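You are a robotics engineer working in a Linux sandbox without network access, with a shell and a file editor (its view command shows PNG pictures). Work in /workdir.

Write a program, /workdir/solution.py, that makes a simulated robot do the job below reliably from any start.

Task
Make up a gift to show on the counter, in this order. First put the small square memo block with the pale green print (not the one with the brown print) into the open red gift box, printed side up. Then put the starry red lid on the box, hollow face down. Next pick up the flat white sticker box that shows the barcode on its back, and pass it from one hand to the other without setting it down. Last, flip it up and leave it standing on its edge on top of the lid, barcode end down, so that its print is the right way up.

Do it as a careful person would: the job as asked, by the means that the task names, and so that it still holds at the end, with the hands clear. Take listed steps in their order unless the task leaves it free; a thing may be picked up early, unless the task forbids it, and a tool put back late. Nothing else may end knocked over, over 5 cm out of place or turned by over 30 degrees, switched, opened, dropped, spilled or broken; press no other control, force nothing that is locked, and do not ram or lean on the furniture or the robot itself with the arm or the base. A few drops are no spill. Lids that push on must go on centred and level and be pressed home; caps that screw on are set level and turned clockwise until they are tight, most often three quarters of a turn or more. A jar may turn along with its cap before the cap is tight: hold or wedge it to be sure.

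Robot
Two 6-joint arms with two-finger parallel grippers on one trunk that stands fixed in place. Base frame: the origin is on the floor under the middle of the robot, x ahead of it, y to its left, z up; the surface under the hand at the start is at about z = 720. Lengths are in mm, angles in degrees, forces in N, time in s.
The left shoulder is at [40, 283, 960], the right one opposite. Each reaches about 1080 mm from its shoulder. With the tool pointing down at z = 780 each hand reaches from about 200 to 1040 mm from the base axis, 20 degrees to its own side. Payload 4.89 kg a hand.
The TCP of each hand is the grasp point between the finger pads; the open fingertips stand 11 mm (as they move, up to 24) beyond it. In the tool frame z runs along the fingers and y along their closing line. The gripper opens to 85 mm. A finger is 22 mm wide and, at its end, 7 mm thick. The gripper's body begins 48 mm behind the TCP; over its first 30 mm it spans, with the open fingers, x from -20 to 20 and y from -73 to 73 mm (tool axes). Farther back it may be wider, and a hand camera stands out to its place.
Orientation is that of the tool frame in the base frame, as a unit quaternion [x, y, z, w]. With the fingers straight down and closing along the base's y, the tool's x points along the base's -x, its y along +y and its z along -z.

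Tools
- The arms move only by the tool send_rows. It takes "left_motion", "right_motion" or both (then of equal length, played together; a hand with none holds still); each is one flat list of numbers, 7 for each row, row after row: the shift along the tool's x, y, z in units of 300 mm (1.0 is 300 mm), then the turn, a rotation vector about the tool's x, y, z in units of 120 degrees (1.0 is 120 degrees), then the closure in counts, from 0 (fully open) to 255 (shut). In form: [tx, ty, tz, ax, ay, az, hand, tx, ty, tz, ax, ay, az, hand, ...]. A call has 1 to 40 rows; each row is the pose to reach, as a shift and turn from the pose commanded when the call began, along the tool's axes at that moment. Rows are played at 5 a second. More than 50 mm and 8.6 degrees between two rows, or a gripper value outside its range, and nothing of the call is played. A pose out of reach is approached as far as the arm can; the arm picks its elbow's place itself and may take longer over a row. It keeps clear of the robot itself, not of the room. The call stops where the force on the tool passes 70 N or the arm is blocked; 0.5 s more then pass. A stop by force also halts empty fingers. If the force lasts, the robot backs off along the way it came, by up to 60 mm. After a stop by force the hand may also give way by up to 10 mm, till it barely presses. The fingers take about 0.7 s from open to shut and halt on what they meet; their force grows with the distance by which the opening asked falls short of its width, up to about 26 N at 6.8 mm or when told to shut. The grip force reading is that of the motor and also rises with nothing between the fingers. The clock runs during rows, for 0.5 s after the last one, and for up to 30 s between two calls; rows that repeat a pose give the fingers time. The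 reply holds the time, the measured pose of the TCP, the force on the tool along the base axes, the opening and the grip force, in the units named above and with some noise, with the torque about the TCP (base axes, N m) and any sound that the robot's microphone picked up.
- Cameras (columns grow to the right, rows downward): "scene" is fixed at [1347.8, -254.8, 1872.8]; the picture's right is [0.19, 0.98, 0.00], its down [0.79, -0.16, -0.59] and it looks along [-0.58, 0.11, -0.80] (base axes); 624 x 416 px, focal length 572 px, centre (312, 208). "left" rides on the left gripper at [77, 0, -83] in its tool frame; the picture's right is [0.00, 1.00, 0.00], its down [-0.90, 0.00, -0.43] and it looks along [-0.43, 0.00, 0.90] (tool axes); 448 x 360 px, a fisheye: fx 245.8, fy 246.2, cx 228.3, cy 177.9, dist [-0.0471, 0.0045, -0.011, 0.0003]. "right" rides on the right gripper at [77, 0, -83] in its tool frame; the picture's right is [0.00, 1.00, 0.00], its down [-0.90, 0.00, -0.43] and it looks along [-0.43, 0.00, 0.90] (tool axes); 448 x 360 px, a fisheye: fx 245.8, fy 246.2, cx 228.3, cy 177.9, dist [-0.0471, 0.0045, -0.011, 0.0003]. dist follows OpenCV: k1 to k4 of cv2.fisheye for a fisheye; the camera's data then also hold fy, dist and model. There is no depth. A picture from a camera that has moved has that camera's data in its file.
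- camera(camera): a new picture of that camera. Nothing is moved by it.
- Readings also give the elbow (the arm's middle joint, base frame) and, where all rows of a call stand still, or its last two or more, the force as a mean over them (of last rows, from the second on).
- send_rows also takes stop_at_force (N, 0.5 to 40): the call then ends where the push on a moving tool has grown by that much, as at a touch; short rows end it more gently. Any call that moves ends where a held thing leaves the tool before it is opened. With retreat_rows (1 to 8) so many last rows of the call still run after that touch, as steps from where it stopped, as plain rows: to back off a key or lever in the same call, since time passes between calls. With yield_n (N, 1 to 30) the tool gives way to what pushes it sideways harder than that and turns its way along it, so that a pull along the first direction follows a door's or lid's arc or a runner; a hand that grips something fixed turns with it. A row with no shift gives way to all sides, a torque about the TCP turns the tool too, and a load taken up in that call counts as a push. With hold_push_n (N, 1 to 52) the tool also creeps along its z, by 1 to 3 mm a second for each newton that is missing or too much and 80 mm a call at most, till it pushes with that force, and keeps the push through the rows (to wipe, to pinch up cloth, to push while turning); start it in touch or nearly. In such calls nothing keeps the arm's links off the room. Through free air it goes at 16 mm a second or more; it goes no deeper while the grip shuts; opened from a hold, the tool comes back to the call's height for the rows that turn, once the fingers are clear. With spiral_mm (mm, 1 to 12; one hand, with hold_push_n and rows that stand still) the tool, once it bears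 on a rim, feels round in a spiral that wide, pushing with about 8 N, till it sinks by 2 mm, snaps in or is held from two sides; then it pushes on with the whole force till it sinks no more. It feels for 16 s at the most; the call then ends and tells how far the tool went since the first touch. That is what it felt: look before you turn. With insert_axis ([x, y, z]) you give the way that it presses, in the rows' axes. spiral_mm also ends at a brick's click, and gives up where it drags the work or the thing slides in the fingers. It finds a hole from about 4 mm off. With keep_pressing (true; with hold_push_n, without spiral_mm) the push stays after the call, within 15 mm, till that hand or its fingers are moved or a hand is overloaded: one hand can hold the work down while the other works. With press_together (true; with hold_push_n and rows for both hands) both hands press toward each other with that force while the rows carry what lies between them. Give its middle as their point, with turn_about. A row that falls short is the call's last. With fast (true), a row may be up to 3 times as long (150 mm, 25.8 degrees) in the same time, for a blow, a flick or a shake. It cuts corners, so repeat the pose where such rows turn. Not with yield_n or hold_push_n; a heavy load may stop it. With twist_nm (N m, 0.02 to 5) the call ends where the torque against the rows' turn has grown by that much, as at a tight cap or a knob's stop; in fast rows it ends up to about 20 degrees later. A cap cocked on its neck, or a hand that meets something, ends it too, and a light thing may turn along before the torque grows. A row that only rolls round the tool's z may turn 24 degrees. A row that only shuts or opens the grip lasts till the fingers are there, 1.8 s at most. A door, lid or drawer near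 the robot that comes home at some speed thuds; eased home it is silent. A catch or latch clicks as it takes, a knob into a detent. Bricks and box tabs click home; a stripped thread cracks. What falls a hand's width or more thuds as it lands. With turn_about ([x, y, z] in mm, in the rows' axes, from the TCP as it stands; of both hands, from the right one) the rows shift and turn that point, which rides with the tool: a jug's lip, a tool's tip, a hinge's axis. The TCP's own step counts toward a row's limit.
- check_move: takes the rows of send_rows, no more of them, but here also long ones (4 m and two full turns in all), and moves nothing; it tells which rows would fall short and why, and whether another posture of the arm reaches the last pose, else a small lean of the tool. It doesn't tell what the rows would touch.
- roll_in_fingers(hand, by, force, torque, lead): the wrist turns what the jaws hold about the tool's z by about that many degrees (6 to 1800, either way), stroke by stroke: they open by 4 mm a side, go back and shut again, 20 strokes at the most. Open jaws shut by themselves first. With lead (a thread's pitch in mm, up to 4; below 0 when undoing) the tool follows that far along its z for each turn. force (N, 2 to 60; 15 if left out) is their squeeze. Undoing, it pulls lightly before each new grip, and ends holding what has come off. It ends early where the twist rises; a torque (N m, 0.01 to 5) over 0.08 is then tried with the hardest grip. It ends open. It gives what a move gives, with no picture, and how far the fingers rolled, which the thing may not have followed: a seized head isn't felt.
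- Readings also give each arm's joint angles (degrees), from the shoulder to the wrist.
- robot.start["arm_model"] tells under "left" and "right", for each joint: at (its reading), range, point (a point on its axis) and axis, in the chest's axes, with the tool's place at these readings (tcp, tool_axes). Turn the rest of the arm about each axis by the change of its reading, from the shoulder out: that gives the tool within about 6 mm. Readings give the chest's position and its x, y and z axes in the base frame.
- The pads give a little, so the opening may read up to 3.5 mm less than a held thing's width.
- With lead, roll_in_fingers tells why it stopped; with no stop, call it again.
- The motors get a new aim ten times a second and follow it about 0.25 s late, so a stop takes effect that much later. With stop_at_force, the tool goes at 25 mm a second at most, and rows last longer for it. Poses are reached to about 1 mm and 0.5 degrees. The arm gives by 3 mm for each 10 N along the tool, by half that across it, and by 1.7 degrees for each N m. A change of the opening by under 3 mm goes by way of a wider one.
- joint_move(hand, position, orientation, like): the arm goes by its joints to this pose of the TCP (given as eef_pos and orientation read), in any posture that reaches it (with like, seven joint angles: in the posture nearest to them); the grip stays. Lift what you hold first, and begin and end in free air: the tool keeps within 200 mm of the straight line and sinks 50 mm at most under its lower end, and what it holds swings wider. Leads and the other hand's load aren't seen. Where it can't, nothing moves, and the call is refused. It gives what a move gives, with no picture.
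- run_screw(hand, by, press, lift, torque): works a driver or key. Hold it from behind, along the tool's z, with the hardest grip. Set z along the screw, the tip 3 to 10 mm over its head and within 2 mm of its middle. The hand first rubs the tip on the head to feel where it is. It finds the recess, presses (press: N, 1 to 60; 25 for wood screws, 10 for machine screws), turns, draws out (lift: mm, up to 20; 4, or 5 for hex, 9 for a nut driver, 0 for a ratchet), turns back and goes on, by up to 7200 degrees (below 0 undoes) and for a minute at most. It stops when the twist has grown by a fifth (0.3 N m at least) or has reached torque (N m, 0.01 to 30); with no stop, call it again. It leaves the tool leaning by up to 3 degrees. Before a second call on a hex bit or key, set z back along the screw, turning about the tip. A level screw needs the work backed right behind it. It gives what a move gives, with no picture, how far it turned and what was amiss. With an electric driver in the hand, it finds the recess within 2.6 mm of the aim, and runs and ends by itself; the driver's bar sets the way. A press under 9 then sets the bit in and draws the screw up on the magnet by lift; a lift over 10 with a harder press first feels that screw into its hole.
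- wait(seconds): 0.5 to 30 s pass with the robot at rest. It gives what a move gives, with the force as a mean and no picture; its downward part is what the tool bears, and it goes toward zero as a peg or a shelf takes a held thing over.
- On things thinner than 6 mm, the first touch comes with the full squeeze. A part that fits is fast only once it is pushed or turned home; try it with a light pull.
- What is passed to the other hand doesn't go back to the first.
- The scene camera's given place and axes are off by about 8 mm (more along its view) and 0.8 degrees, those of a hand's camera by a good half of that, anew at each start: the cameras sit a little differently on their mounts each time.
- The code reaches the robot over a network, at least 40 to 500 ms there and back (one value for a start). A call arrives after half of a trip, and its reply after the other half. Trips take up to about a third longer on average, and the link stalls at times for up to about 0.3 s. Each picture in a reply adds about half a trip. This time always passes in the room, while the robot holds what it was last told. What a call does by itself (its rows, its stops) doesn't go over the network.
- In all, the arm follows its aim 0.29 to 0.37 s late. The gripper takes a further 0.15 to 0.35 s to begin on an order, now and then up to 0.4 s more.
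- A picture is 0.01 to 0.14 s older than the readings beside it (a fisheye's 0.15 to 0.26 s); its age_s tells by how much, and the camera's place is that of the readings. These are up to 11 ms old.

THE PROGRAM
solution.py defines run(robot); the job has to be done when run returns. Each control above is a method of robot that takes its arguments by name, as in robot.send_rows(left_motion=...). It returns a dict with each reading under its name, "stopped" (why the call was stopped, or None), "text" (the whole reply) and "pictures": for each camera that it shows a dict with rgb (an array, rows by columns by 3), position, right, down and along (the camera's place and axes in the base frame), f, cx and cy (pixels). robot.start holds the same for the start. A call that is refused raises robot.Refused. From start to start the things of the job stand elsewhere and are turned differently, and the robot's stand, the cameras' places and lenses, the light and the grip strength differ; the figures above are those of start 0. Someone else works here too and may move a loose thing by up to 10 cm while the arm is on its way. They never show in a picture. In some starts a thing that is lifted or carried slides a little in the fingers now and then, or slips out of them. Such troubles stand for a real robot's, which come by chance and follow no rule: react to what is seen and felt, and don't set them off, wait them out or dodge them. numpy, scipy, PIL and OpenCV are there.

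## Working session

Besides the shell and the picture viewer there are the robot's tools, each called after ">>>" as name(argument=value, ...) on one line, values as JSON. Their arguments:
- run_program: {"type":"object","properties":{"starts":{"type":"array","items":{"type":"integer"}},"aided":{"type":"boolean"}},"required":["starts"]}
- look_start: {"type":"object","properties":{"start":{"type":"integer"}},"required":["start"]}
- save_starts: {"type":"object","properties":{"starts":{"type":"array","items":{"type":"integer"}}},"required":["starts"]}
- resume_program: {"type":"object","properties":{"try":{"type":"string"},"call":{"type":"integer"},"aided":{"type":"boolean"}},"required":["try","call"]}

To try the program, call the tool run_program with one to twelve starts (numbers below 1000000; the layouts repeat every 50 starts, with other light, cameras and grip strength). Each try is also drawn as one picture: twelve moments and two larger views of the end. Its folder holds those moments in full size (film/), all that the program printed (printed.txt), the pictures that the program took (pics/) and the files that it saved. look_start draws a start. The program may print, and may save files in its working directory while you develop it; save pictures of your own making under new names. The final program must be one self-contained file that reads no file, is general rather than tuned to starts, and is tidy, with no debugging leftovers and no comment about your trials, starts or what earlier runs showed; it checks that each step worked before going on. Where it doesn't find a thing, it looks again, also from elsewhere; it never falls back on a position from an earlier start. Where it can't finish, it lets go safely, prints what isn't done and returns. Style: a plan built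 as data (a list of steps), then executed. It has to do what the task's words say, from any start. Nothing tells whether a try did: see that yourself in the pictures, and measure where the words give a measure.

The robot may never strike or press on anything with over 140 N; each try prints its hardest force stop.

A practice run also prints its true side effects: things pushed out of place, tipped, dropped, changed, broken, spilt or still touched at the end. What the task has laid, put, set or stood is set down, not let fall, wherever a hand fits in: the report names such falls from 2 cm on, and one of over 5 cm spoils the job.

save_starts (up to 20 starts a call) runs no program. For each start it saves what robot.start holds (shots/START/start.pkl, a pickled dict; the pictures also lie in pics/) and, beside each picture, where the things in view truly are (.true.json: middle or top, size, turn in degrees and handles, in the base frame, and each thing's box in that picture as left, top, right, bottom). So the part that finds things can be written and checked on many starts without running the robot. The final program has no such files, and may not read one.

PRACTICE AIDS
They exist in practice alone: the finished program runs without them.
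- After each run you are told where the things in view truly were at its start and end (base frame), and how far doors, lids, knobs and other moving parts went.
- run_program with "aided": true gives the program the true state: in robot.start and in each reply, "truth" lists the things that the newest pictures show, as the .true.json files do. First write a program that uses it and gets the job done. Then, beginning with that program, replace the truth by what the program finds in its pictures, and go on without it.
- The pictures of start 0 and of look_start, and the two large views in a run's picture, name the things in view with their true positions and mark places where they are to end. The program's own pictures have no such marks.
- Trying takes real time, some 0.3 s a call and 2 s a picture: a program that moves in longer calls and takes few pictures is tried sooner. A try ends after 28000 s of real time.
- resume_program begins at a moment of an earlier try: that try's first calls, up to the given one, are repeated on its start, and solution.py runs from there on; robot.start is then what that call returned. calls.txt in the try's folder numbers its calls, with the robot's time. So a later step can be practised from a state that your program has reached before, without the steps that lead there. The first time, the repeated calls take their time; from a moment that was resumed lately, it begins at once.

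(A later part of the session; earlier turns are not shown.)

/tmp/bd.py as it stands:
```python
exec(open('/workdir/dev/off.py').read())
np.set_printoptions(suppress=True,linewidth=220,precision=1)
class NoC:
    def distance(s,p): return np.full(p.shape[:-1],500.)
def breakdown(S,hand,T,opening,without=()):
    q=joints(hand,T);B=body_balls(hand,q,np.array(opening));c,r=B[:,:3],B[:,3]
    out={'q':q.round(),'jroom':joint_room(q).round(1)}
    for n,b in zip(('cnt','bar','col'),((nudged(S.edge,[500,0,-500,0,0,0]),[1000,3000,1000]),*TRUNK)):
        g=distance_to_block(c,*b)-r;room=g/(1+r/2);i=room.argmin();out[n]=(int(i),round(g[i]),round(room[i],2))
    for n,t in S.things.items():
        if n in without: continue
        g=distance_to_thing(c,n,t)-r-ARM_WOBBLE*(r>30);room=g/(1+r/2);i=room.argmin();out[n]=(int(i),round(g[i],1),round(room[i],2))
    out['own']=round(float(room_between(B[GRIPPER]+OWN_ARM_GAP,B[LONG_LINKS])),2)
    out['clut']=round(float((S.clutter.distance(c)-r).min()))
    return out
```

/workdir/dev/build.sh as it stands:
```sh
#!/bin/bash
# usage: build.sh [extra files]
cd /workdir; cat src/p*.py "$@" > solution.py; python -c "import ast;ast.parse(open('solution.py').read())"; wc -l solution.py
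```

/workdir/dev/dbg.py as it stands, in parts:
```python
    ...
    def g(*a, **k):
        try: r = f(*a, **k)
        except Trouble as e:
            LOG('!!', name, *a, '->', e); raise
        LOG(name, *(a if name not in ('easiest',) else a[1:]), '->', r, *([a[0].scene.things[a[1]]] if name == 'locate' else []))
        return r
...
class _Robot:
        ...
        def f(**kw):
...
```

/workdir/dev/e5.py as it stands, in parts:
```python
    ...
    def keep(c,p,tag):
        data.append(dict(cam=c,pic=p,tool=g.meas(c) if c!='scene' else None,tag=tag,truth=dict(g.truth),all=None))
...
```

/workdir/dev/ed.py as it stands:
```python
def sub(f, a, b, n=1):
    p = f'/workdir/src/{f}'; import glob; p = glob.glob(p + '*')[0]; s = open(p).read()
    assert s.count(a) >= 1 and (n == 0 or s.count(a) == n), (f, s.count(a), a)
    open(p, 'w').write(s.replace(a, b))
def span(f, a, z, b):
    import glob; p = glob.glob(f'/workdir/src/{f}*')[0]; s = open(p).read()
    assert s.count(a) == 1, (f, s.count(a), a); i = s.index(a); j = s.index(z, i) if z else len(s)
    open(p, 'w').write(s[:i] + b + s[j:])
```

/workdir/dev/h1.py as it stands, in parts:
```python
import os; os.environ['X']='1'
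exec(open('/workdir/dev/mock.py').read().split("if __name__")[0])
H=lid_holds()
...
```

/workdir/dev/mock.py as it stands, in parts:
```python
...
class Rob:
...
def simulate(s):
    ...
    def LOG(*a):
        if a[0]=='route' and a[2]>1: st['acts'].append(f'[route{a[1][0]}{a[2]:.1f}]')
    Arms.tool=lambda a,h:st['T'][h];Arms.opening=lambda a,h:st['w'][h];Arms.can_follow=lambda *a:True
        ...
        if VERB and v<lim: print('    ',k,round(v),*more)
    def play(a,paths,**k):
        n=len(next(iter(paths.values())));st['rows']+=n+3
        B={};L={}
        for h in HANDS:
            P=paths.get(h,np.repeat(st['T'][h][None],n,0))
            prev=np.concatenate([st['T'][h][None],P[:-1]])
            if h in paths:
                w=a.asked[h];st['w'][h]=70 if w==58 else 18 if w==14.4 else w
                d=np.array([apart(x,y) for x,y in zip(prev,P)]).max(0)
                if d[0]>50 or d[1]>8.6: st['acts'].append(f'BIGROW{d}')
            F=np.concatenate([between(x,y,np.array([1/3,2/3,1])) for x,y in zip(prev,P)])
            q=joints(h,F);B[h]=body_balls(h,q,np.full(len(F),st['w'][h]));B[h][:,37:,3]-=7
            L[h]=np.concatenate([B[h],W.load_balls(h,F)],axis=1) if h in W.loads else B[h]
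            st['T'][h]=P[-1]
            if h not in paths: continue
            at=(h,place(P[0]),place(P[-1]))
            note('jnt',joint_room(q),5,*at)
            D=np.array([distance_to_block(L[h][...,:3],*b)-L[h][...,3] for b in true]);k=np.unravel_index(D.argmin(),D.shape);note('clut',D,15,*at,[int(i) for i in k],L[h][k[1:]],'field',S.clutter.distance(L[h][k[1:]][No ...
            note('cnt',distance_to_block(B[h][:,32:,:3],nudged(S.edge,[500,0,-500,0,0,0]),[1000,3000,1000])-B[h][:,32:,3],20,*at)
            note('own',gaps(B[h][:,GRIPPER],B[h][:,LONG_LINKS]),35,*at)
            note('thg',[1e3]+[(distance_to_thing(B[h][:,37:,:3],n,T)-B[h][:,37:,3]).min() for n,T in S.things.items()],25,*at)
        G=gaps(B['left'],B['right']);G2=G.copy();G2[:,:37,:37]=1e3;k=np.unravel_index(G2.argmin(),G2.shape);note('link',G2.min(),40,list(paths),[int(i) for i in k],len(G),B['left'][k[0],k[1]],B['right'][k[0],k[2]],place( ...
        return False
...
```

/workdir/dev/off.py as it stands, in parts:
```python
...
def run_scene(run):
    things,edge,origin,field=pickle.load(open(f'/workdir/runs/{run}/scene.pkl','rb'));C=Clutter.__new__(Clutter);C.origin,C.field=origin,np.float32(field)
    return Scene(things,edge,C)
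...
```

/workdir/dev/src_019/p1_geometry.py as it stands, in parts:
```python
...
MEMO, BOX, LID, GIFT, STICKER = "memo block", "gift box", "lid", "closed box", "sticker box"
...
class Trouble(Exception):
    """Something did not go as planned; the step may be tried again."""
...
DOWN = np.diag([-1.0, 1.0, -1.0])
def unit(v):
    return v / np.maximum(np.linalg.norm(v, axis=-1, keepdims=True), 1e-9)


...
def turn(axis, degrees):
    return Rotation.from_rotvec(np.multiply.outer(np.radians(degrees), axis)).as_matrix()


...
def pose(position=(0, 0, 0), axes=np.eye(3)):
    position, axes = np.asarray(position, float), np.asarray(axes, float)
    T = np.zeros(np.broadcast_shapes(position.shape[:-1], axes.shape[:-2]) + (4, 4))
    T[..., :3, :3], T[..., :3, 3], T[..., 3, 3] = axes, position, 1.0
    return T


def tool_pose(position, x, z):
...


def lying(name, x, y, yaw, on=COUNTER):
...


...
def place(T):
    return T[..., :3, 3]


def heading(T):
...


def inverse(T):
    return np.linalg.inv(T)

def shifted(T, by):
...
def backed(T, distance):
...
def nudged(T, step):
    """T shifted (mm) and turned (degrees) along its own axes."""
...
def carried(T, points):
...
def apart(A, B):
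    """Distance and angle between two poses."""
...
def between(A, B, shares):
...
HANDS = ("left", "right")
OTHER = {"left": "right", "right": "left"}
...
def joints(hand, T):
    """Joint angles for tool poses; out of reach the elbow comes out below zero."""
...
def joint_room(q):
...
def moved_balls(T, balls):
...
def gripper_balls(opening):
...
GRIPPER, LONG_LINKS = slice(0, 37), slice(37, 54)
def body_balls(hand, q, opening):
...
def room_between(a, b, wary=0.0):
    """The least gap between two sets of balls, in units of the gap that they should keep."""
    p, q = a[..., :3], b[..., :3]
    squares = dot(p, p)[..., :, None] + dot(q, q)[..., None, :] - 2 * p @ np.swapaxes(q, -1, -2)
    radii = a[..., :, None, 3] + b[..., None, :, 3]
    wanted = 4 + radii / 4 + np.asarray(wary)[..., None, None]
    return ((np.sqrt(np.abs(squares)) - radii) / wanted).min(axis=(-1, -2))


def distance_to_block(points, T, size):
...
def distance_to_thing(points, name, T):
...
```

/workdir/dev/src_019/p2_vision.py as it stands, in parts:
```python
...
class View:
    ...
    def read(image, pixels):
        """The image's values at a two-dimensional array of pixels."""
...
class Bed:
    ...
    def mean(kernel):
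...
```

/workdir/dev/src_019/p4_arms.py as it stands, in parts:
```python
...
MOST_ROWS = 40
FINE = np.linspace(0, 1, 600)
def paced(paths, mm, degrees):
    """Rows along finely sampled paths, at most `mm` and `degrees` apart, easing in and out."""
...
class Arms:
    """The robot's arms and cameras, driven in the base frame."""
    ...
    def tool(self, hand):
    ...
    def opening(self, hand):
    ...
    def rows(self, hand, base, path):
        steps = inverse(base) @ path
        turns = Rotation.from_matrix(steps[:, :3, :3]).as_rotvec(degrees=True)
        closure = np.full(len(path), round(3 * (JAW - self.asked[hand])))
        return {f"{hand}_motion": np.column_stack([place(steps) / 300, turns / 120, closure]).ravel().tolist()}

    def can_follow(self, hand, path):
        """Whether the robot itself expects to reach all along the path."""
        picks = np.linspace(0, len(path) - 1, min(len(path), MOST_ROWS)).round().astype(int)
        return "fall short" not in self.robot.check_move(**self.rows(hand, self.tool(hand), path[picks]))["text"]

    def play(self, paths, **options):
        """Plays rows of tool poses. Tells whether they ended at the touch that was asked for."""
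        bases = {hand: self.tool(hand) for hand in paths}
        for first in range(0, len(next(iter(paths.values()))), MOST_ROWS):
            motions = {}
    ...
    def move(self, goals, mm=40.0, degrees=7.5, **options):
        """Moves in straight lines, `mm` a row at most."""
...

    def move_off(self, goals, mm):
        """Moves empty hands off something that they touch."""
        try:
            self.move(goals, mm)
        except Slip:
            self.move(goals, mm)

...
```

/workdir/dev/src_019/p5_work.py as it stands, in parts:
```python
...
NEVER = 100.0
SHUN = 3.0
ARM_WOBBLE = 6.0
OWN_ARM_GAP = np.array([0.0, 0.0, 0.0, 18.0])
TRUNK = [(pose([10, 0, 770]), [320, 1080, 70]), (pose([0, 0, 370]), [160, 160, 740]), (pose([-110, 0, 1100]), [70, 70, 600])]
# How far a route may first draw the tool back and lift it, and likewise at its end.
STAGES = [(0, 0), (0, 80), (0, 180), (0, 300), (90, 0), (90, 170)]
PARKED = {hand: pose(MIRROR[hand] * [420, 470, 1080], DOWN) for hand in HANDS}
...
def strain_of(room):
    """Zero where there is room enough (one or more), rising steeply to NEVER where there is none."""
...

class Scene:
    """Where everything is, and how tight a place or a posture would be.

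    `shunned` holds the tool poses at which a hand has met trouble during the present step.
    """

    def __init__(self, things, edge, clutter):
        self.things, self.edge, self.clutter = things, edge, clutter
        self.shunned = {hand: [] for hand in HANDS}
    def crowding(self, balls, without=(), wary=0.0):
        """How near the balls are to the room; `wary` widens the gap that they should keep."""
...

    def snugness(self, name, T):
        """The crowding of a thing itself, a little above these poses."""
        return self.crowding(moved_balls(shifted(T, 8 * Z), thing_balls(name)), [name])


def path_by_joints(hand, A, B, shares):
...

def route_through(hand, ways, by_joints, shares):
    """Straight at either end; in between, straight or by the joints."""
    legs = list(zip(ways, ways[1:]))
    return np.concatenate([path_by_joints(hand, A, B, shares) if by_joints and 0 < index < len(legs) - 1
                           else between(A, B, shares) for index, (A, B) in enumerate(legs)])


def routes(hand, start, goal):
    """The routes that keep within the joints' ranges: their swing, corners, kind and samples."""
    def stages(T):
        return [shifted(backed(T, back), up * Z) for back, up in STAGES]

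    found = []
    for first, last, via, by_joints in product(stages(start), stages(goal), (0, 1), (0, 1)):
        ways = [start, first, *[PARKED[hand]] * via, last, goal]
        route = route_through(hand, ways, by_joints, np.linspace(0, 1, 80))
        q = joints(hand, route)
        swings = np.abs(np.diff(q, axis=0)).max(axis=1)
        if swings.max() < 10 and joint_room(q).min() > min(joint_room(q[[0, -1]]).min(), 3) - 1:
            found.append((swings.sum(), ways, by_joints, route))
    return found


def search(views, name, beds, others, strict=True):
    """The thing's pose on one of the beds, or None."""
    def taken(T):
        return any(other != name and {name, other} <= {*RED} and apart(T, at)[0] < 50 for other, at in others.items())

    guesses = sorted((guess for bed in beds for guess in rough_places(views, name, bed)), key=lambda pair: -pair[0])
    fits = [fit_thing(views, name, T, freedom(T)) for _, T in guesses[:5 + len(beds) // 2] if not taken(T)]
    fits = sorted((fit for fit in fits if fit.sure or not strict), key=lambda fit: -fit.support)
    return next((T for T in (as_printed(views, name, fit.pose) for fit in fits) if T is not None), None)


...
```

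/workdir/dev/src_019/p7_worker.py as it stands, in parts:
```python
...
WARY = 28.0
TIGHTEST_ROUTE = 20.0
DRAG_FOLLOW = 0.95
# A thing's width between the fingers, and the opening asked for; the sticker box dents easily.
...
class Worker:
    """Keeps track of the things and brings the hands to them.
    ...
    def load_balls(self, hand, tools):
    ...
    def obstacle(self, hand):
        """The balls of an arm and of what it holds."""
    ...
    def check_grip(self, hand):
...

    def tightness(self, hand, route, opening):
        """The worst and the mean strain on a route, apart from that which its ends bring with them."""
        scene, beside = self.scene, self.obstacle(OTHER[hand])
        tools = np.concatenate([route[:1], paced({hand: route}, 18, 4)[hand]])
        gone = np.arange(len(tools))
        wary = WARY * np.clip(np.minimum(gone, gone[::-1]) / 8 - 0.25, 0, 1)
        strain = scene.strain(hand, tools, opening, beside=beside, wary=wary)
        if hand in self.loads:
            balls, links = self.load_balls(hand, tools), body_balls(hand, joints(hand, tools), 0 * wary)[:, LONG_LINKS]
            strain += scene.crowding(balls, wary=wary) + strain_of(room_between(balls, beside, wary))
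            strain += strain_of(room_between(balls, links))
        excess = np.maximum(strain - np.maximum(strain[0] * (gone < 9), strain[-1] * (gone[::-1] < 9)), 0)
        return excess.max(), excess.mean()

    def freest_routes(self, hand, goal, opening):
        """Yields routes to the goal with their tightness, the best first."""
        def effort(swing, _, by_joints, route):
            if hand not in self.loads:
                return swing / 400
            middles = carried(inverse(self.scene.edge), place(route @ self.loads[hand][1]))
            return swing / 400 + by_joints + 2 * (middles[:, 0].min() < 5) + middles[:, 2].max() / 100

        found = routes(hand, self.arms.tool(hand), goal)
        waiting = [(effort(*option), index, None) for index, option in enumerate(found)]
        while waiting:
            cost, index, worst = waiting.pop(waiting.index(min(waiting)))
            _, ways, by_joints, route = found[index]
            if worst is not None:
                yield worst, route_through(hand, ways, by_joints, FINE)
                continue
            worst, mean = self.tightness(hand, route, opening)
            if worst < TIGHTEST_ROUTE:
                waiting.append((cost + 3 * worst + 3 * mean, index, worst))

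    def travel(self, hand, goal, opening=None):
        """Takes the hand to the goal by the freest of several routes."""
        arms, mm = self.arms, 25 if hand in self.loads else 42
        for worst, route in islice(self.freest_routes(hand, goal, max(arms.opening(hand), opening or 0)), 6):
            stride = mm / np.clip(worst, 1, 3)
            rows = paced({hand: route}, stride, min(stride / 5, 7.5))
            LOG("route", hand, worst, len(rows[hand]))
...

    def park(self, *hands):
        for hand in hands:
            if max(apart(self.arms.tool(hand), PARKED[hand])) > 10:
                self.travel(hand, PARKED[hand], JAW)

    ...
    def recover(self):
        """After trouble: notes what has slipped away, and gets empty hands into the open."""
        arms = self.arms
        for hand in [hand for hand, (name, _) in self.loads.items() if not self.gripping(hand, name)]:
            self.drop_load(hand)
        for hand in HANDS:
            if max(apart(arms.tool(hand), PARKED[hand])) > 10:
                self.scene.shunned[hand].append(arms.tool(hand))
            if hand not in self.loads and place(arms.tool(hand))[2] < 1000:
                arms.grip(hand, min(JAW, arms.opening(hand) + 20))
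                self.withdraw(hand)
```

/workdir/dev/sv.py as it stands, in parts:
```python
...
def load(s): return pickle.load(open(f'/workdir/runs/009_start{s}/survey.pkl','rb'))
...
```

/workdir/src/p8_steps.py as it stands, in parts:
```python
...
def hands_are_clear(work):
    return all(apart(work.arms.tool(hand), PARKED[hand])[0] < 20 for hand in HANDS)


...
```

```bash
cd /workdir && export OMP_NUM_THREADS=1 OPENBLAS_NUM_THREADS=1 && grep -h "as was asked" runs/019_start13/rows.txt | head -1 | sed 's/.*stopped/stopped/' && cat > dev/e9.py <<'E'


def unwrapped(turns):
    turns = turns.copy()
    for i in range(1, len(turns)):
        other = turns[i] - 360 * unit(turns[i])
        if np.linalg.norm(other - turns[i - 1]) < np.linalg.norm(turns[i] - turns[i - 1]): turns[i] = other
    return turns

def run(robot):
    A=Arms(robot);f=open('out.txt','w');rng=np.random.default_rng(1);h='left'
    A.move({'right':PARKED['right']})
    aim=A.tool(h)
    def err(A,B):
        D=inverse(B)@A;return np.r_[place(A)-place(B),Rotation.from_matrix(D[:3,:3]).as_rotvec(degrees=True)].round(2).tolist()
    for k in range(16):
        while True:
            G=pose(rng.uniform([420,-100,1060],[750,470,1150]),turn(Z,rng.uniform(0,360))@turn(Y,rng.uniform(0,40))@turn(Z,rng.uniform(0,360))@DOWN)
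            if joint_room(joints(h,G))>20 and apart(G,aim)[0]>300:
                P=paced({h:path_by_joints(h,A.tool(h),G,FINE)},42,7.5)[h]
                if len(P)<=40: break
        base=aim if k%4<2 else A.tool(h)
        st=inverse(base)@P;rv=Rotation.from_matrix(st[:,:3,:3]).as_rotvec(degrees=True);ru=unwrapped(rv)
        m=lambda r:np.column_stack([place(st)/300,r/120,np.zeros(len(P))]).ravel().tolist()
        c=[robot.check_move(left_motion=m(r))['text'][:60] for r in (rv,ru)]
        A.reading=robot.send_rows(left_motion=m(ru if k%2 else rv));aim=aim@st[-1]
        f.write(f"{k} {'aim' if k%4<2 else 'meas'} max{np.linalg.norm(ru,axis=1).max():.0f} goal{err(A.tool(h),G)} aim{err(A.tool(h),aim)} {c} {A.reading['stopped']}\n")
    f.close()
E
dev/build.sh dev/e9.py
```

```text
stopped in row 5 (right hand): the force on the tool changed by as much as was asked; the commanded pose now lies on the row's line, as far along as the tool got
2157 solution.py
```

>>> run_program(starts=[20], aided=true)

```text
start 20: the program ran to its end; ended at 82 s after 49 calls; force stops 0; side effects: none; picture: runs/020_start20/film.png
truly, at the start (base frame, mm): memo block middle [945.0, -31.0, 731.0], turned 164.0 degrees; red gift box top [861.0, 125.0, 721.0], turned 131.0 degrees; gift box lid middle [722.0, -269.0, 730.0], turned -55.0 degrees; red gift box middle [861.0, 125.0, 750.0], turned 131.0 degrees; winter sticker box middle [641.0, 230.0, 729.0], turned -90.0 degrees; shopping basket right handle middle [731.0, 503.0, 954.0], turned to 90.0 degrees (shut 90.0, open -12.0); spray bottle trigger middle [928.0, 375.0, 945.0], turned to -0.0 degrees (shut 0.0, open 20.0); sponge middle [855.0, 370.0, 736.0]; spray bottle middle [965.0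, 375.0, 855.0], turned 0.0 degrees; parcel middle [910.0, -370.0, 755.0], turned -93.0 degrees; shopping basket middle [730.0, 665.0, 835.0], turned -90.0 degrees
truly, at the end (base frame, mm): memo block middle [945.0, -31.0, 731.0], turned 164.0 degrees; red gift box top [861.0, 125.0, 721.0], turned 131.0 degrees; gift box lid middle [722.0, -269.0, 730.0], turned -55.0 degrees; red gift box middle [861.0, 125.0, 750.0], turned 131.0 degrees; winter sticker box middle [641.0, 230.0, 729.0], turned -90.0 degrees
truly, parts that move: shopping basket right handle turns from 90 (shut) to -12 (open) degrees: 90 at the start, 90 to 90 on the way, 90 at the end; spray bottle trigger turns from 0 (shut) to 20 (open) degrees: -0 at the start, -0 to -0 on the way, -0 at the end
```

```bash
cd /workdir && cat runs/020_start20/out.txt | cut -c1-260
```

```text
0 aim max96 goal[-0.94, 1.38, 0.07, -0.03, 0.13, 0.14] aim[-0.94, 1.38, 0.07, -0.03, 0.13, 0.14] ['every row is in reach', 'every row is in reach'] None
1 aim max14 goal[0.15, 3.07, 0.49, -0.08, 0.24, -0.18] aim[0.15, 3.07, 0.49, -0.08, 0.24, -0.18] ['every row is in reach', 'every row is in reach'] None
2 meas max120 goal[0.03, -2.6, -0.14, -0.32, -0.2, 0.16] aim[0.5, -0.43, 1.38, -0.03, -0.28, 0.1] ['every row is in reach', 'every row is in reach'] None
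3 meas max63 goal[-0.74, 1.86, -2.61, -0.07, 0.1, 0.32] aim[-0.3, 1.46, -0.17, 0.06, -0.11, 0.16] ['every row is in reach', 'every row is in reach'] None
4 aim max168 goal[-0.35, 2.45, 0.57, -0.07, -0.06, 0.2] aim[-0.35, 2.45, 0.57, -0.07, -0.06, 0.2] ['every row is in reach', 'every row is in reach'] None
5 aim max214 goal[0.2, 0.06, 1.04, 0.06, -0.07, -0.03] aim[0.2, 0.06, 1.04, 0.06, -0.07, -0.03] ['left hand would fall short: row 26, 27, 28, 29, 30, 31 (row ', 'every row is in reach'] None
6 meas max52 goal[-1.45, 0.18, -0.48, -0.05, -0.15, 0.0] aim[-1.19, 0.3, -0.14, -0.07, -0.25, -0.0] ['every row is in reach', 'every row is in reach'] None
7 meas max58 goal[-1.41, 1.35, -2.04, -0.1, 0.06, 0.2] aim[-2.81, 1.57, -0.72, 0.07, -0.13, 0.23] ['every row is in reach', 'every row is in reach'] None
8 aim max85 goal[2.84, 0.84, -1.8, 0.15, -0.23, 0.24] aim[2.84, 0.84, -1.8, 0.15, -0.23, 0.24] ['every row is in reach', 'every row is in reach'] None
9 aim max50 goal[-0.58, 1.18, -1.57, -0.33, 0.08, 0.04] aim[-0.58, 1.18, -1.57, -0.33, 0.08, 0.04] ['every row is in reach', 'every row is in reach'] None
10 meas max49 goal[2.2, 0.22, 0.15, 0.14, -0.03, -0.11] aim[2.17, 1.22, -0.23, -0.04, 0.12, 0.14] ['every row is in reach', 'every row is in reach'] None
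11 meas max169 goal[-3.71, -1.79, 0.06, -0.12, 0.08, -0.23] aim[-1.91, -0.7, -0.7, -0.07, -0.09, -0.15] ['every row is in reach', 'every row is in reach'] None
12 aim max67 goal[0.08, 1.07, -0.5, -0.13, 0.13, -0.05] aim[0.08, 1.07, -0.5, -0.13, 0.13, -0.05] ['every row is in reach', 'every row is in reach'] None
13 aim max186 goal[-0.57, 0.25, -1.02, -0.37, 0.03, 0.11] aim[-0.57, 0.25, -1.02, -0.37, 0.03, 0.11] ['left hand would fall short: row 26, 27 (row 26: joint 6 at i', 'every row is in reach'] None
14 meas max125 goal[0.15, -0.62, -1.0, -0.05, 0.46, 0.17] aim[-0.17, -0.85, -0.12, 0.09, 0.1, 0.25] ['every row is in reach', 'every row is in reach'] None
15 meas max32 goal[0.25, -1.04, -0.53, -0.01, -0.03, -0.19] aim[-1.01, -0.92, -0.15, 0.02, 0.04, 0.08] ['every row is in reach', 'every row is in reach'] None
```

```bash
cd /workdir && export OMP_NUM_THREADS=1 OPENBLAS_NUM_THREADS=1 && ls runs/017_start6; python - <<'E'
import pickle,re,collections,glob
for f in glob.glob('/workdir/runs/017_start6/*.pkl'):
    d=pickle.load(open(f,'rb'));c=collections.Counter()
    def walk(x):
        if isinstance(x,str):
            for m in re.findall(r'\(row \d+: ([^;]*)',x): c[m]+=1
        elif isinstance(x,(list,tuple)):
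            for y in x: walk(y)
        elif isinstance(x,dict): walk(list(x.values()))
    walk(d);print(f,c)
E
grep -n "wary\|room_between" src/*.py | cut -c1-170; python dev/sm.py runs/019_start{13,16,19,20,21,22,24} | sed 's/#[0-9]* !! check[^|]*| //g' | cut -c1-1100
```

```text
calls.txt
chk.pkl
film
film.png
pics
printed.txt
solution.py
/workdir/runs/017_start6/chk.pkl Counter({"the arm would meet the robot's body": 216, 'joint 3 at its end (1 is at the shoulder)': 30, 'joint 6 at its end (1 is at the shoulder)': 4})
src/p1_geometry.py:240:def room_between(a, b, wary=0.0):
src/p1_geometry.py:245:    wanted = 4 + radii / 4 + np.asarray(wary)[..., None, None]
src/p5_work.py:35:    def crowding(self, balls, without=(), wary=0.0):
src/p5_work.py:36:        """How near the balls are to the room; `wary` widens the gap that they should keep."""
src/p5_work.py:37:        centres, radii, wary = balls[..., :3], balls[..., 3], np.asarray(wary)
src/p5_work.py:42:        room = ((np.min(distances, axis=0) - radii) / (1 + radii / 2 + wary[..., None])).min(axis=-1)
src/p5_work.py:43:        gap = (self.clutter.distance(centres) - radii).min(axis=-1) - wary / 2
src/p5_work.py:46:    def strain(self, hand, T, opening, without=(), beside=None, wary=0.0):
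src/p5_work.py:53:        opening, wary = (np.broadcast_to(value, able.shape)[able] for value in (opening, wary))
src/p5_work.py:55:        extra = strain_of(room_between(balls[:, GRIPPER] + OWN_ARM_GAP, balls[:, LONG_LINKS]))
src/p5_work.py:56:        extra += self.crowding(balls, without, wary)
src/p5_work.py:58:            extra += strain_of(room_between(balls, beside, wary))
src/p6_moves.py:47:            strain[rows, columns] += strain_of(room_between(*both))
src/p7_worker.py:101:        wary = WARY * np.clip(np.minimum(gone, gone[::-1]) / 8 - 0.25, 0, 1)
src/p7_worker.py:102:        strain = scene.strain(hand, tools, opening, beside=beside, wary=wary)
src/p7_worker.py:104:            balls, links = self.load_balls(hand, tools), body_balls(hand, joints(hand, tools), 0 * wary)[:, LONG_LINKS]
src/p7_worker.py:105:            strain += scene.crowding(balls, wary=wary) + strain_of(room_between(balls, beside, wary))
src/p7_worker.py:106:            strain += strain_of(room_between(balls, links))
src/p7_worker.py:208:        hidden = room_between(with_radii(rays, 25.0), self.arms.balls(OTHER[hand])) < 0
src/p7_worker.py:211:        self.travel(hand, tools[np.argmin(self.scene.strain(hand, tools, JAW, beside=beside, wary=WARY) + faults)], JAW)
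src/p8_steps.py:379:    faults = standing_faults(scene, holds) + strain_of(room_between(
== runs/019_start13
<mem put 0.6> | <gif nudge 8.8> | #79 MOVED memo block [25.0, -30.0, 0.0] y-75.0 t0 | #79 MOVED ed gift box [25.0, -27.0, 0.0] y-74.0 t0 | <lid slide 4.1> | #102 MOVED ift box lid [-70.0, 40.0, 0.0] y105.0 t0 | <lid put 1.0> | sq 1.2 -0.8 -1.9 0.3 | in hand [0 0.2 0 0 0 0] (s=0.45,f=13,n=82) | lay -4.00 [-0.5 -0.9 | <clo press 0.1> | proud -2.17 | <sti slide 3.9> | #189 !! travel right  60.00 -> no free way for the right hand | #189 !! slide Move(3.90,slide,sticker box,) -> no free way for the right hand | <sti slide 3.9> | #206 MOVED sticker box [-63.0, 120.0, 0.0] y-93.0 t90 | <sti pinch 0.0> | <sti pass 1.1> | follow [-0.9 -0.3 0 0 0 -0.1] (s=0.99,f=65,n=146) | <sti pass 1.1> | follow [-1.7 0.2 0 0 0 -0.1] (s=0.77,f=39,n=141) | stands [0 1.6 -0.1 -0.2 0 0] (s=0.87,f=74,n=188)
== runs/019_start16
<mem put 0.3> | <lid put 1.0> | sq 2.9 -2.3 -0.3 -0.3 | in hand [0 -0.9 0 0 0 -0] (s=0.67,f=11,n=86) | lay -4.00 [-0.1 0.8 | <clo press 0.0> | proud -1.77 | <sti slide 4.3> | #154 MOVED sticker box [-61.0, 119.0, 0.0] y-90.0 t90 | <sti pinch 0.5> | <sti pass 1.0> | follow [-1.3 0.1 0 0 0 -0.2] (s=1.00,f=74,n=150) | <sti pass 1.0> | #182 !! travel left  44.00 -> no free way for the left hand | <sti pass 1.0> | follow [0.9 0.9 0 0 0 0] (s=1.00,f=72,n=149) | <sti pass 1.0> | #197 !! travel left  44.00 -> no free way for the left hand | <sti pass 1.2> | follow [-1.4 -0.7 0 0 0 0.1] (s=0.99,f=72,n=147) | <sti pass 1.2> | follow [0.2 1.3 0 0 0 0.1] (s=0.82,f=48,n=165) | stands [0 -0.3 -0.9 -1.5 0 0] (s=0.84,f=91,n=250)
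== runs/019_start19
<mem put 0.5> | <lid put 2.2> | sq -0.8 -2 -3.6 -0.6 | in hand [0 1.1 0 0 0 0] (s=0.57,f=9,n=87) | lay -4.00 [-0.7 0.2 | <clo press 0.1> | #130 !! travel right  85.00 -> the right hand fell short | <clo press 0.2> | proud -2.17 | <sti slide 4.7> | #161 MOVED sticker box [-62.0, 122.0, 0.0] y-91.0 t90 | <sti pinch 1.9> | #162 route r 3.71 | <sti pass 1.0> | follow [-0.6 -0.5 0 0 0 -0.1] (s=1.00,f=63,n=145) | <sti pass 1.0> | follow [0.3 1.2 0 0 0 0.2] (s=0.82,f=48,n=153) | stands [0 0.7 -0.3 0.7 0 0] (s=0.78,f=63,n=188)
== runs/019_start20
<mem put 0.6> | <gif nudge 2.3> | #79 MOVED memo block [-30.0, -26.0, 0.0] y-120.0 t0 | #79 MOVED ed gift box [-26.0, -27.0, 0.0] y151.0 t0 | <lid put 1.1> | sq 2.3 0.4 -0.9 0.9 | in hand [0 -0.7 0 0 0 0] (s=0.75,f=13,n=106) | lay -4.00 [0 1.6 | <clo press 0.1> | proud -2.07 | <sti slide 3.5> | #175 MOVED sticker box [-59.0, 40.0, 0.0] y-92.0 t90 | <sti pinch 0.0> | <sti pass 1.0> | #196 !! travel left  85.00 -> the left hand fell short | <sti pass 1.0> | follow [-0.7 -0.6 0 0 0 -0.6] (s=1.00,f=65,n=148) | <sti pass 1.0> | follow [-0.7 0 0 0 0 -0.3] (s=0.83,f=40,n=133) | stands [0 0.5 3.9 1.9 0 0] (s=0.69,f=55,n=188)
== runs/019_start21
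<mem put 0.5> | #36 !! feel_way  -> a hand met something on its way | <mem put 0.5> | #42 MOVED memo block [33.0, -44.0, 0.0] y47.0 t0 | <mem put 0.6> | <gif nudge 6.3> | #94 MOVED memo block [-2.0, -37.0, 0.0] y110.0 t0 | #94 MOVED ed gift box [-2.0, -37.0, 0.0] y20.0 t0 | <lid slide 4.1> | #117 MOVED ift box lid [-71.0, 40.0, 0.0] y47.0 t0 | <lid put 1.0> | sq 0.1 1.1 -0.8 -1.7 | in hand [-0.4 0 0 0 0 -0] (s=0.45,f=17,n=82) | lay -4.00 [-1.3 0.9 | <clo press 0.1> | proud -2.17 | <sti slide 3.6> | #220 MOVED sticker box [-61.0, 40.0, 0.0] y-90.0 t90 | <sti pinch 0.0> | <sti pass 1.0> | #243 !! travel left  85.00 -> no free way for the left hand | <sti pass 1.0> | follow [-1.2 -0.1 0 0 0 0.6] (s=0.95,f=60,n=146) | <sti pass 1.0> | follow [5.4 6 0 0 0 2.6] (s=0.80,f=51,n=160) | stands [0 -0.4 0.1 0.7 0 0] (s=0.77,f=66,n=190)
== runs/019_start22
<mem put 0.3> | <lid put 2.6> | #70 MOVED ift box lid [24.0, 66.0, 0.0] y144.0 t0 | <lid put 1.0> | sq -1.2 -2.7 -1 0.5 | in hand [0.4 0 0 0 0 -0] (s=0.89,f=44,n=100) | lay -4.00 [-1.2 2.3 | <clo press 0.0> | proud -2.07 | <sti slide 3.5> | #173 MOVED sticker box [-60.0, 40.0, 0.0] y-90.0 t90 | <sti pinch 0.0> | <sti pass 1.0> | follow [-1.4 0.4 0 0 0 -0.1] (s=0.94,f=61,n=144) | <sti pass 1.0> | follow [0.7 -0.7 0 0 0 -0.1] (s=0.93,f=47,n=144) | #227 !! travel left  85.00 -> no free way for the left hand | #233 !! travel left  85.00 -> no free way for the left hand | #239 !! travel left  85.00 -> no free way for the left hand | #245 !! travel left  85.00 -> no free way for the left hand | #251 !! travel left  85.00 -> no free way for the left hand | #257 !! travel left  85.00 -> no free way for the left hand | #263 !! travel left  85.00 -> no free way for the left hand | #269 !! travel left  85.00 -> no free way for the left hand |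 #274 route l 1.55 | #275 !! travel left  85.00 -> no free way for the left hand | #280 route l 1.75 | #281 !! travel left  85.00 -> no free way for the le
== runs/019_start24
<mem put 0.6> | #38 STOP stopped in row 8 (right hand): the held thing left the tool; the commanded pose is now the measured one | #52 !! travel left  85.00 -> no free way for the left hand | #52 !! find_lost -> no free way for the left hand | #60 !! travel left  85.00 -> no free way for the left hand | #60 !! find_lost -> no free way for the left hand | #66 !! travel left  85.00 -> no free way for the left hand | #66 !! find_lost -> no free way for the left hand | #72 !! travel left  85.00 -> no free way for the left hand | #72 !! find_lost -> no free way for the left hand | #78 !! travel left  85.00 -> no free way for the left hand | #78 !! find_lost -> no free way for the left hand | #84 !! travel left  85.00 -> no free way for the left hand | #84 !! find_lost -> no free way for the left hand | #90 !! travel left  85.00 -> no free way for the left hand | #90 !! find_lost -> no free way for the left hand | #96 !! travel left  85.00 -> no free way for the left hand | #96 !! find_lost -> no free way for the left hand | #102 !! travel left  85.00 -> no free way for the left hand | #10
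```

```bash
cd /workdir && export OMP_NUM_THREADS=1 OPENBLAS_NUM_THREADS=1 && python - <<'E'
exec(open('/workdir/dev/ed.py').read())
sub('p1',"""    wanted = 4 + radii / 4 + np.asarray(wary)[..., None, None]
    return ((np.sqrt(np.abs(squares)) - radii) / wanted).min(axis=(-1, -2))""",
"""    return ((np.sqrt(np.abs(squares)) - radii) / (4 + radii / 4 + wary)).min(axis=(-1, -2))""")
sub('p1','''"""The least gap between two sets of balls, in units of the gap that they should keep."""''',
'''"""The least gap between two sets of balls, in units of the gap to keep, which `wary` widens."""''')
sub('p4',"""        turns = Rotation.from_matrix(steps[:, :3, :3]).as_rotvec(degrees=True)
        closure""","""        turns = Rotation.from_matrix(steps[:, :3, :3]).as_rotvec(degrees=True)
        for before, vector in zip(turns, turns[1:]):
            if before @ vector < -90**2:
                vector -= 360 * unit(vector)
        closure""")
span('p4',"    def can_follow(","    def play(",'''    def can_follow(self, hand, path):
        """Whether the robot itself expects to keep clear of its body all along the path."""
        picks = np.linspace(0, len(path) - 1, min(len(path), MOST_ROWS)).round().astype(int)
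        try:
            return "would meet" not in self.robot.check_move(**self.rows(hand, self.tool(hand), path[picks]))["text"]
        except self.robot.Refused:
            return False

''')
sub('p4','''    def move_off(self''','''    def follow(self, hand, route, strides, **options):
        """Moves along the poses of a route, at each of them by its stride a row."""
        shares = np.linspace(0, 1, 20)
        path = np.concatenate([between(A, B, shares) for A, B in zip(route, route[1:])])
        mm = np.repeat(strides[1:], len(shares))[1:]
        return self.play(paced({hand: path}, mm, np.minimum(mm / 4, 7.5)), **options)

    def move_off(self''')
span('p5',"    def crowding(self","    def snugness(",'''    def crowding(self, balls, without=(), wary=0.0):
        """How near the balls are to the room; `wary` widens the gap that they should keep."""
        centres, radii = balls[..., :3], balls[..., 3]
        blocks = (nudged(self.edge, [500 - EDGE_DOUBT, 0, -500, 0, 0, 0]), [1000, 3000, 1000]), *TRUNK
        distances = [distance_to_block(centres, *block) for block in blocks]
        distances += [distance_to_thing(centres, name, T) - ARM_WOBBLE * (radii > 30)
                      for name, T in self.things.items() if name not in without]
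        room = ((np.min(distances, axis=0) - radii) / (1 + radii / 2 + wary)).min(axis=-1)
        gap = (self.clutter.distance(centres) - radii).min(axis=-1) - wary / 2
        return strain_of(room) + 3 * np.maximum(1 - gap / 24, 0) ** 2

    def misgiving(self, hand, T):
        """How near tool poses are to the arm's limits, and to where it has met trouble."""
        return strain_of(joint_room(joints(hand, T)) / 12) + sum(
            SHUN * np.exp(-np.sum(((T - spot) / [0.4, 0.4, 0.4, 70]) ** 2, axis=(-1, -2))) for spot in self.shunned[hand])

    def strain(self, hand, T, opening, without=(), beside=None, wary=0.0):
        """How near tool poses bring the arm to its limits, itself, the room and the balls `beside` it."""
        strain = self.misgiving(hand, T)
        able = strain < NEVER
        balls = body_balls(hand, joints(hand, T[able]), np.broadcast_to(opening, able.shape)[able])
        strain[able] += folding(balls) + self.crowding(balls, without, wary)
        if beside is not None:
            strain[able] += strain_of(room_between(balls, beside, wary))
        return strain

''')
sub('p5','''class Scene:''','''def folding(balls):
    """How near a gripper is to its own arm."""
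    return strain_of(room_between(balls[..., GRIPPER, :] + OWN_ARM_GAP, balls[..., LONG_LINKS, :]))


class Scene:''')
sub('p5',"ARM_WOBBLE = 6.0\n","ARM_WOBBLE = 6.0\nEDGE_DOUBT = 4.0\n")
span('p5',"def route_through(hand","def search(",'''def routes(hand, start, goal):
    """Routes that keep within the joints' ranges: the effort that each takes, and its poses."""
    def stages(T):
        return [shifted(backed(T, back), up * Z) for back, up in STAGES]

    found, shares = [], np.linspace(0, 1, 80)
    for first, last, via, by_joints in product(stages(start), stages(goal), (0, 1), (0, 1)):
        ways = [first, *[PARKED[hand]] * via, last]
        legs = [path_by_joints(hand, A, B, shares) if by_joints else between(A, B, shares) for A, B in zip(ways, ways[1:])]
        route = np.concatenate([between(start, first, shares), *legs, between(last, goal, shares)])
        q = joints(hand, route)
        swings = np.abs(np.diff(q, axis=0)).max(axis=1)
        if swings.max() < 10 and joint_room(q).min() > min(joint_room(q[[0, -1]]).min(), 3) - 1:
            found.append((swings.sum() / 400, by_joints, route))
    return found


''')
span('p7',"    def tightness(","    def park(",'''    def tightness(self, hand, route, opening):
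        """The strain on each part of the arm and its load (columns) at each pose of a route (rows)."""
        balls = body_balls(hand, joints(hand, route), np.full(len(route), opening))
        own = [self.scene.misgiving(hand, route), folding(balls)]
        if hand in self.loads:
            load = self.load_balls(hand, route)
            own.append(strain_of(room_between(load, balls[:, LONG_LINKS])))
            balls = np.concatenate([balls, load], axis=1)
        parts, beside = balls[:, :, None], self.obstacle(OTHER[hand])
        return np.column_stack([*own, self.scene.crowding(parts, wary=WARY) + strain_of(room_between(parts, beside, WARY))])

    def freest_routes(self, hand, goal, opening):
        """Yields routes to the goal, the best first, each with its tightness and its worst part.

        What is tight at either end anyway is not held against the stretch next to that end.
        """
        def effort(swing, by_joints, route):
            if hand not in self.loads:
                return swing
            middles = carried(inverse(self.scene.edge), place(route @ self.loads[hand][1]))
            return swing + by_joints + 2 * (middles[:, 0].min() < 5) + middles[:, 2].max() / 100

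        waiting = [(effort(*option), option[-1], None) for option in routes(hand, self.arms.tool(hand), goal)]
        while waiting:
            cost, route, rating = waiting.pop(np.argmin([option[0] for option in waiting]))
            if rating:
                yield route, *rating
                continue
            route = np.concatenate([route[:1], paced({hand: route}, 18, 4)[hand]])
            strain = self.tightness(hand, route, opening)
            near = np.arange(len(route))[:, None] <= LAST_STRETCH
            excess = np.maximum(strain - np.maximum(strain[0] * near, strain[-1] * near[::-1]), 0).max(axis=1)
            if excess.max() < TIGHTEST_ROUTE:
                waiting.append((cost + 2 * excess.max() + 3 * excess.mean(), route, (strain.max(axis=1), excess.max())))

    def travel(self, hand, goal, opening=None):
        """Takes the hand to the goal by the freest of several routes, slowly where it is tight."""
        arms, options = self.arms, self.freest_routes(hand, goal, max(self.arms.opening(hand), opening or 0))
        choice = next((option for option in islice(options, 8) if arms.can_follow(hand, option[0])), None)
        if choice is None:
            self.scene.shunned[hand].append(goal)
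            raise Trouble(f"no free way for the {hand} hand")
        route, tightness, worst = choice
        LOG("route", hand, worst, len(route), tightness.max())
        strides = np.clip(42 / (1 + 1.5 * np.sqrt(ndimage.maximum_filter1d(tightness, 5))), 6, 25 if hand in self.loads else 42)
        guard = {"stop_at_force": 8} if worst > TIGHTEST_ROUTE / 5 else {}
        if opening is not None:
            arms.asked[hand] = opening
        # Rows count from where a call begins, so a tight end gets a call of its own.
        apart_end = len(route) > 2 * LAST_STRETCH and tightness[-LAST_STRETCH:].max() > 0.1
        for part in (slice(1 - LAST_STRETCH), slice(-LAST_STRETCH, None)) if apart_end else (slice(None),):
            if arms.follow(hand, route[part], strides[part], **guard):
                raise Trouble(f"the {hand} arm met something on its way")
        distance, angle = apart(arms.tool(hand), goal)
        if distance > 12 or angle > 3:
            raise Trouble(f"the {hand} hand fell short")
        if hand in self.loads:
            self.check_grip(hand)

''')
sub('p7',"TIGHTEST_ROUTE = 20.0\n","TIGHTEST_ROUTE = 40.0\nLAST_STRETCH = 9\n")
sub('p7',"if max(apart(self.arms.tool(hand), PARKED[hand])) > 10:\n                self.travel","if not self.is_parked(hand):\n                self.travel")
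sub('p7',"if max(apart(arms.tool(hand), PARKED[hand])) > 10:","if not self.is_parked(hand):")
sub('p7',"    def park(self",'''    def is_parked(self, hand):
        return max(apart(self.arms.tool(hand), PARKED[hand])) < 15

    def park(self''')
sub('p8',"all(apart(work.arms.tool(hand), PARKED[hand])[0] < 20 for hand in HANDS)","all(work.is_parked(hand) for hand in HANDS)")
s=open('dev/mock.py').read()
s=s.replace("""        if a[0]=='route' and a[2]>1: st['acts'].append(f'[route{a[1][0]}{a[2]:.1f}]')""","""        if a[0]=='route' and (a[2]>1 or a[4]>3): st['acts'].append(f'[route{a[1][0]}{a[2]:.1f}/{a[4]:.0f}]')""")
open('dev/mock.py','w').write(s)
E
python dev/mock.py 11 19 22 0 2
```

```text
11 OK e510 t227 cpu39 jnt10 clut25 cnt31 own77 thg82 link80 hand5 | mem-putr:0.4 lid-put:0.1 clo-pressr:0.1 sti-slider:4.3 sti-pinchr:0.4 [router0.5/6] sti-pass:1.1 sti-pass:1.1
19 OK e508 t253 cpu55 jnt8 clut15 cnt19 own67 thg88 link80 hand5 | mem-putr:0.6 lid-putN:2.4 clo-pressl:0.2 [router0.0/5] sti-slider:4.7 sti-pinchr:0.8 [router0.7/8] sti-pass:1.1 sti-pass:1.1
22 OK e560 t231 cpu49 jnt9 clut3 cnt32 own65 thg60 link80 hand5 | mem-putl:0.4 lid-putN:2.6 clo-pressl:0.1 sti-slider:3.6 sti-pinchr:0.1 sti-pass:1.1 sti-pass:1.1
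0 OK e558 t243 cpu38 jnt9 clut6 cnt31 own55 thg75 link51 hand5 | mem-putl:0.4 lid-putN:1.1 clo-pressr:0.1 sti-slidel:3.6 sti-pinchr:0.1 sti-pass:1.1 sti-pass:1.1
2 OK e610 t335 cpu82 jnt9 clut22 cnt32 own65 thg79 link68 hand27 | mem-putl:0.4 gif-nudgel:6.0 lid-shift:4.9 lid-putN:1.1 clo-pressl:0.1 sti-slidel:3.4 sti-pinchr:0.0 sti-pass:1.0 sti-pass:1.0
```

```bash
cd /workdir && export OMP_NUM_THREADS=1 OPENBLAS_NUM_THREADS=1 && V=1 python dev/mock.py 22 0 | cut -c1-200 | grep -v "^pass\|^take the st\|^press"; cat > /tmp/t19.py <<'E'
exec(open('/tmp/bd.py').read())
S=run_scene('019_start11');S.things={STICKER:lying(STICKER,531.4,301.7,-.8),GIFT:lying(GIFT,667,-93,115.8)}
class Rob: start={}
W=Worker(Rob);W.scene=S;z=unit(np.array([1,1,0.]))
G=lambda y:backed(S.things[STICKER]@tool_pose([-59,y,0],-np.cross(Z,z),z),65)
T={'left':PARKED['left'],'right':pose([449,208,937],G(42)[:3,:3])}
Arms.tool=lambda a,h:T[h];Arms.opening=lambda a,h:44.
print(S.edge[:3,3],heading(S.edge))
for start in (T['right'],pose([528,306,867],DOWN@turn(Z,-120))):
  T['right']=start
  for y in (42,-42):
    for route,t,w in islice(W.freest_routes('right',G(y),85),1):
        B=moved_balls(route,gripper_balls(44.));g=(distance_to_thing(B[...,:3],STICKER,S.things[STICKER])-B[...,3]).min(1)
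        print(y,w,len(route),'\n',place(route)[-12::2].T,'\n',g[-12:],t[-12:])
E
python /tmp/t19.py
```

```text
take the memo block 0.37 put {'left': (array([0. , 0. , 9.3]), array([ 0.,  0., -1.]), array([-1.,  0.,  0.]))} [667.7 -64.9 733. ] 79.5522752246924
bring the lid to the box 2.61 put {'left': (array([99.6, -5.6, 20.9]), array([-0.2,  0.2, -0.9]), array([-0. ,  1. ,  0.3])), 'right': (array([-100.9,    0. ,    7.1]), array([ 0.3, -0. , -0.9]), arra
     clut 9 right [ 766.5 -491.1  808.3] [ 766.5 -491.1  767.1] [0, 17, 17] [ 820.2 -455.6  805.1   12. ] field [23.3]
     clut 3 right [ 766.5 -491.1  765.7] [ 766.5 -491.1  737.1] [0, 16, 17] [ 820.2 -455.6  785.1   12. ] field [12.2]
     clut 3 right [ 766.  -490.7  737.1] [ 762.1 -487.1  737.1] [0, 0, 17] [ 820.  -455.5  775.1   12. ] field [7.]
     clut 7 right [ 762.1 -487.1  737.1] [ 762.1 -487.1  737.1] [0, 0, 25] [ 820.7 -460.5  804.7   14. ] field [22.3]
     clut 8 right [ 762.1 -487.1  740.8] [ 762.1 -487.1  774.1] [0, 0, 25] [ 820.7 -460.5  805.9   14. ] field [23.2]
22 OK e560 t231 cpu43 jnt9 clut3 cnt32 own65 thg60 link80 hand5 | mem-putl:0.4 lid-putN:2.6 clo-pressl:0.1 sti-slider:3.6 sti-pinchr:0.1 sti-pass:1.1 sti-pass:1.1
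take the memo block 0.37 put {'left': (array([0. , 0. , 9.3]), array([ 0.,  0., -1.]), array([-1.,  0.,  0.]))} [752.1  29.8 733. ] -6.611420427969761
bring the lid to the box 1.08 put {'left': (array([99.6,  5.6, 20.9]), array([-0.2, -0.2, -0.9]), array([-0. ,  1. , -0.3])), 'right': (array([-101.7,    0. ,    7.7]), array([ 0.4, -0. , -0.9]), arra
     clut 14 left [639.4 230.1 780.8] [639.4 230.1 757. ] [3, 26, 54] [554.5 392.9 999.1  46. ] field [40.4]
     clut 11 left [638. 231. 757.] [575.8 272.2 757. ] [3, 13, 54] [537.6 401.3 999.1  46. ] field [47.5]
     clut 6 left [ 700.7   63.4 1019.2] [700.9  75.5 930. ] [3, 5, 54] [538.3 395.2 921.5  46. ] field [55.3]
0 OK e558 t243 cpu28 jnt9 clut6 cnt31 own55 thg75 link51 hand5 | mem-putl:0.4 lid-putN:1.1 clo-pressr:0.1 sti-slidel:3.6 sti-pinchr:0.1 sti-pass:1.1 sti-pass:1.1
[510.   0. 720.] 0.0
42 0.6725159079036508 50 
 [[448.  440.3 432.9 426.4 426.4 426.4]
 [304.9 304.1 302.  299.2 299.2 299.2]
 [898.2 862.5 832.8 798.9 763.4 734.1]] 
 [109.6  93.4  78.1  68.7  56.5  47.7  33.6  18.3   9.3   9.3  13.7  17.3] [0.  0.  0.1 0.2 1.4 5.6 8.7 8.7 8.7 8.7 8.7 8.3]
-42 0.3094213556680553 15 
 [[444.8 440.9 437.  433.  429.1 425.8]
 [209.3 210.5 211.7 212.8 214.  215. ]
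 [900.1 865.9 831.7 797.5 763.2 734.3]] 
 [122.7 109.2  94.2  82.4  65.8  48.4  34.4  21.1  17.   17.6  20.7  23.7] [ 0.   0.   0.1  0.2  0.8  2.   2.8  3.9  5.3  7.7  9.7 10.4]
42 0.7066389296660364 126 
 [[503.1 473.  442.1 426.4 426.4 426.4]
 [278.4 288.5 296.2 299.2 299.2 299.2]
 [839.5 827.4 815.2 799.9 764.4 734.1]] 
 [47.8 43.8 37.6 35.4 38.4 43.2 34.6 19.2  9.3  9.3 13.7 17.3] [0.5 0.3 0.4 0.1 0.9 8.5 8.7 8.7 8.7 8.7 8.7 8.3]
-42 0.8368621141444126 121 
 [[509.3 482.  439.7 425.2 425.2 425.2]
 [193.7 203.  213.  215.2 215.2 215.2]
 [838.  828.4 813.8 799.9 764.4 734.1]] 
 [74.7 68.6 62.8 52.  47.7 46.4 38.4 24.5 18.1 18.1 21.  23.7] [ 0.1  0.1  0.   0.2  1.4 10.7 10.9 10.9 10.9 10.9 10.9 10.4]
```

```bash
cd /workdir && dev/build.sh dev/dbg.py; rm -rf dev/src_021; cp -r src dev/src_021
```

```text
2217 solution.py
```

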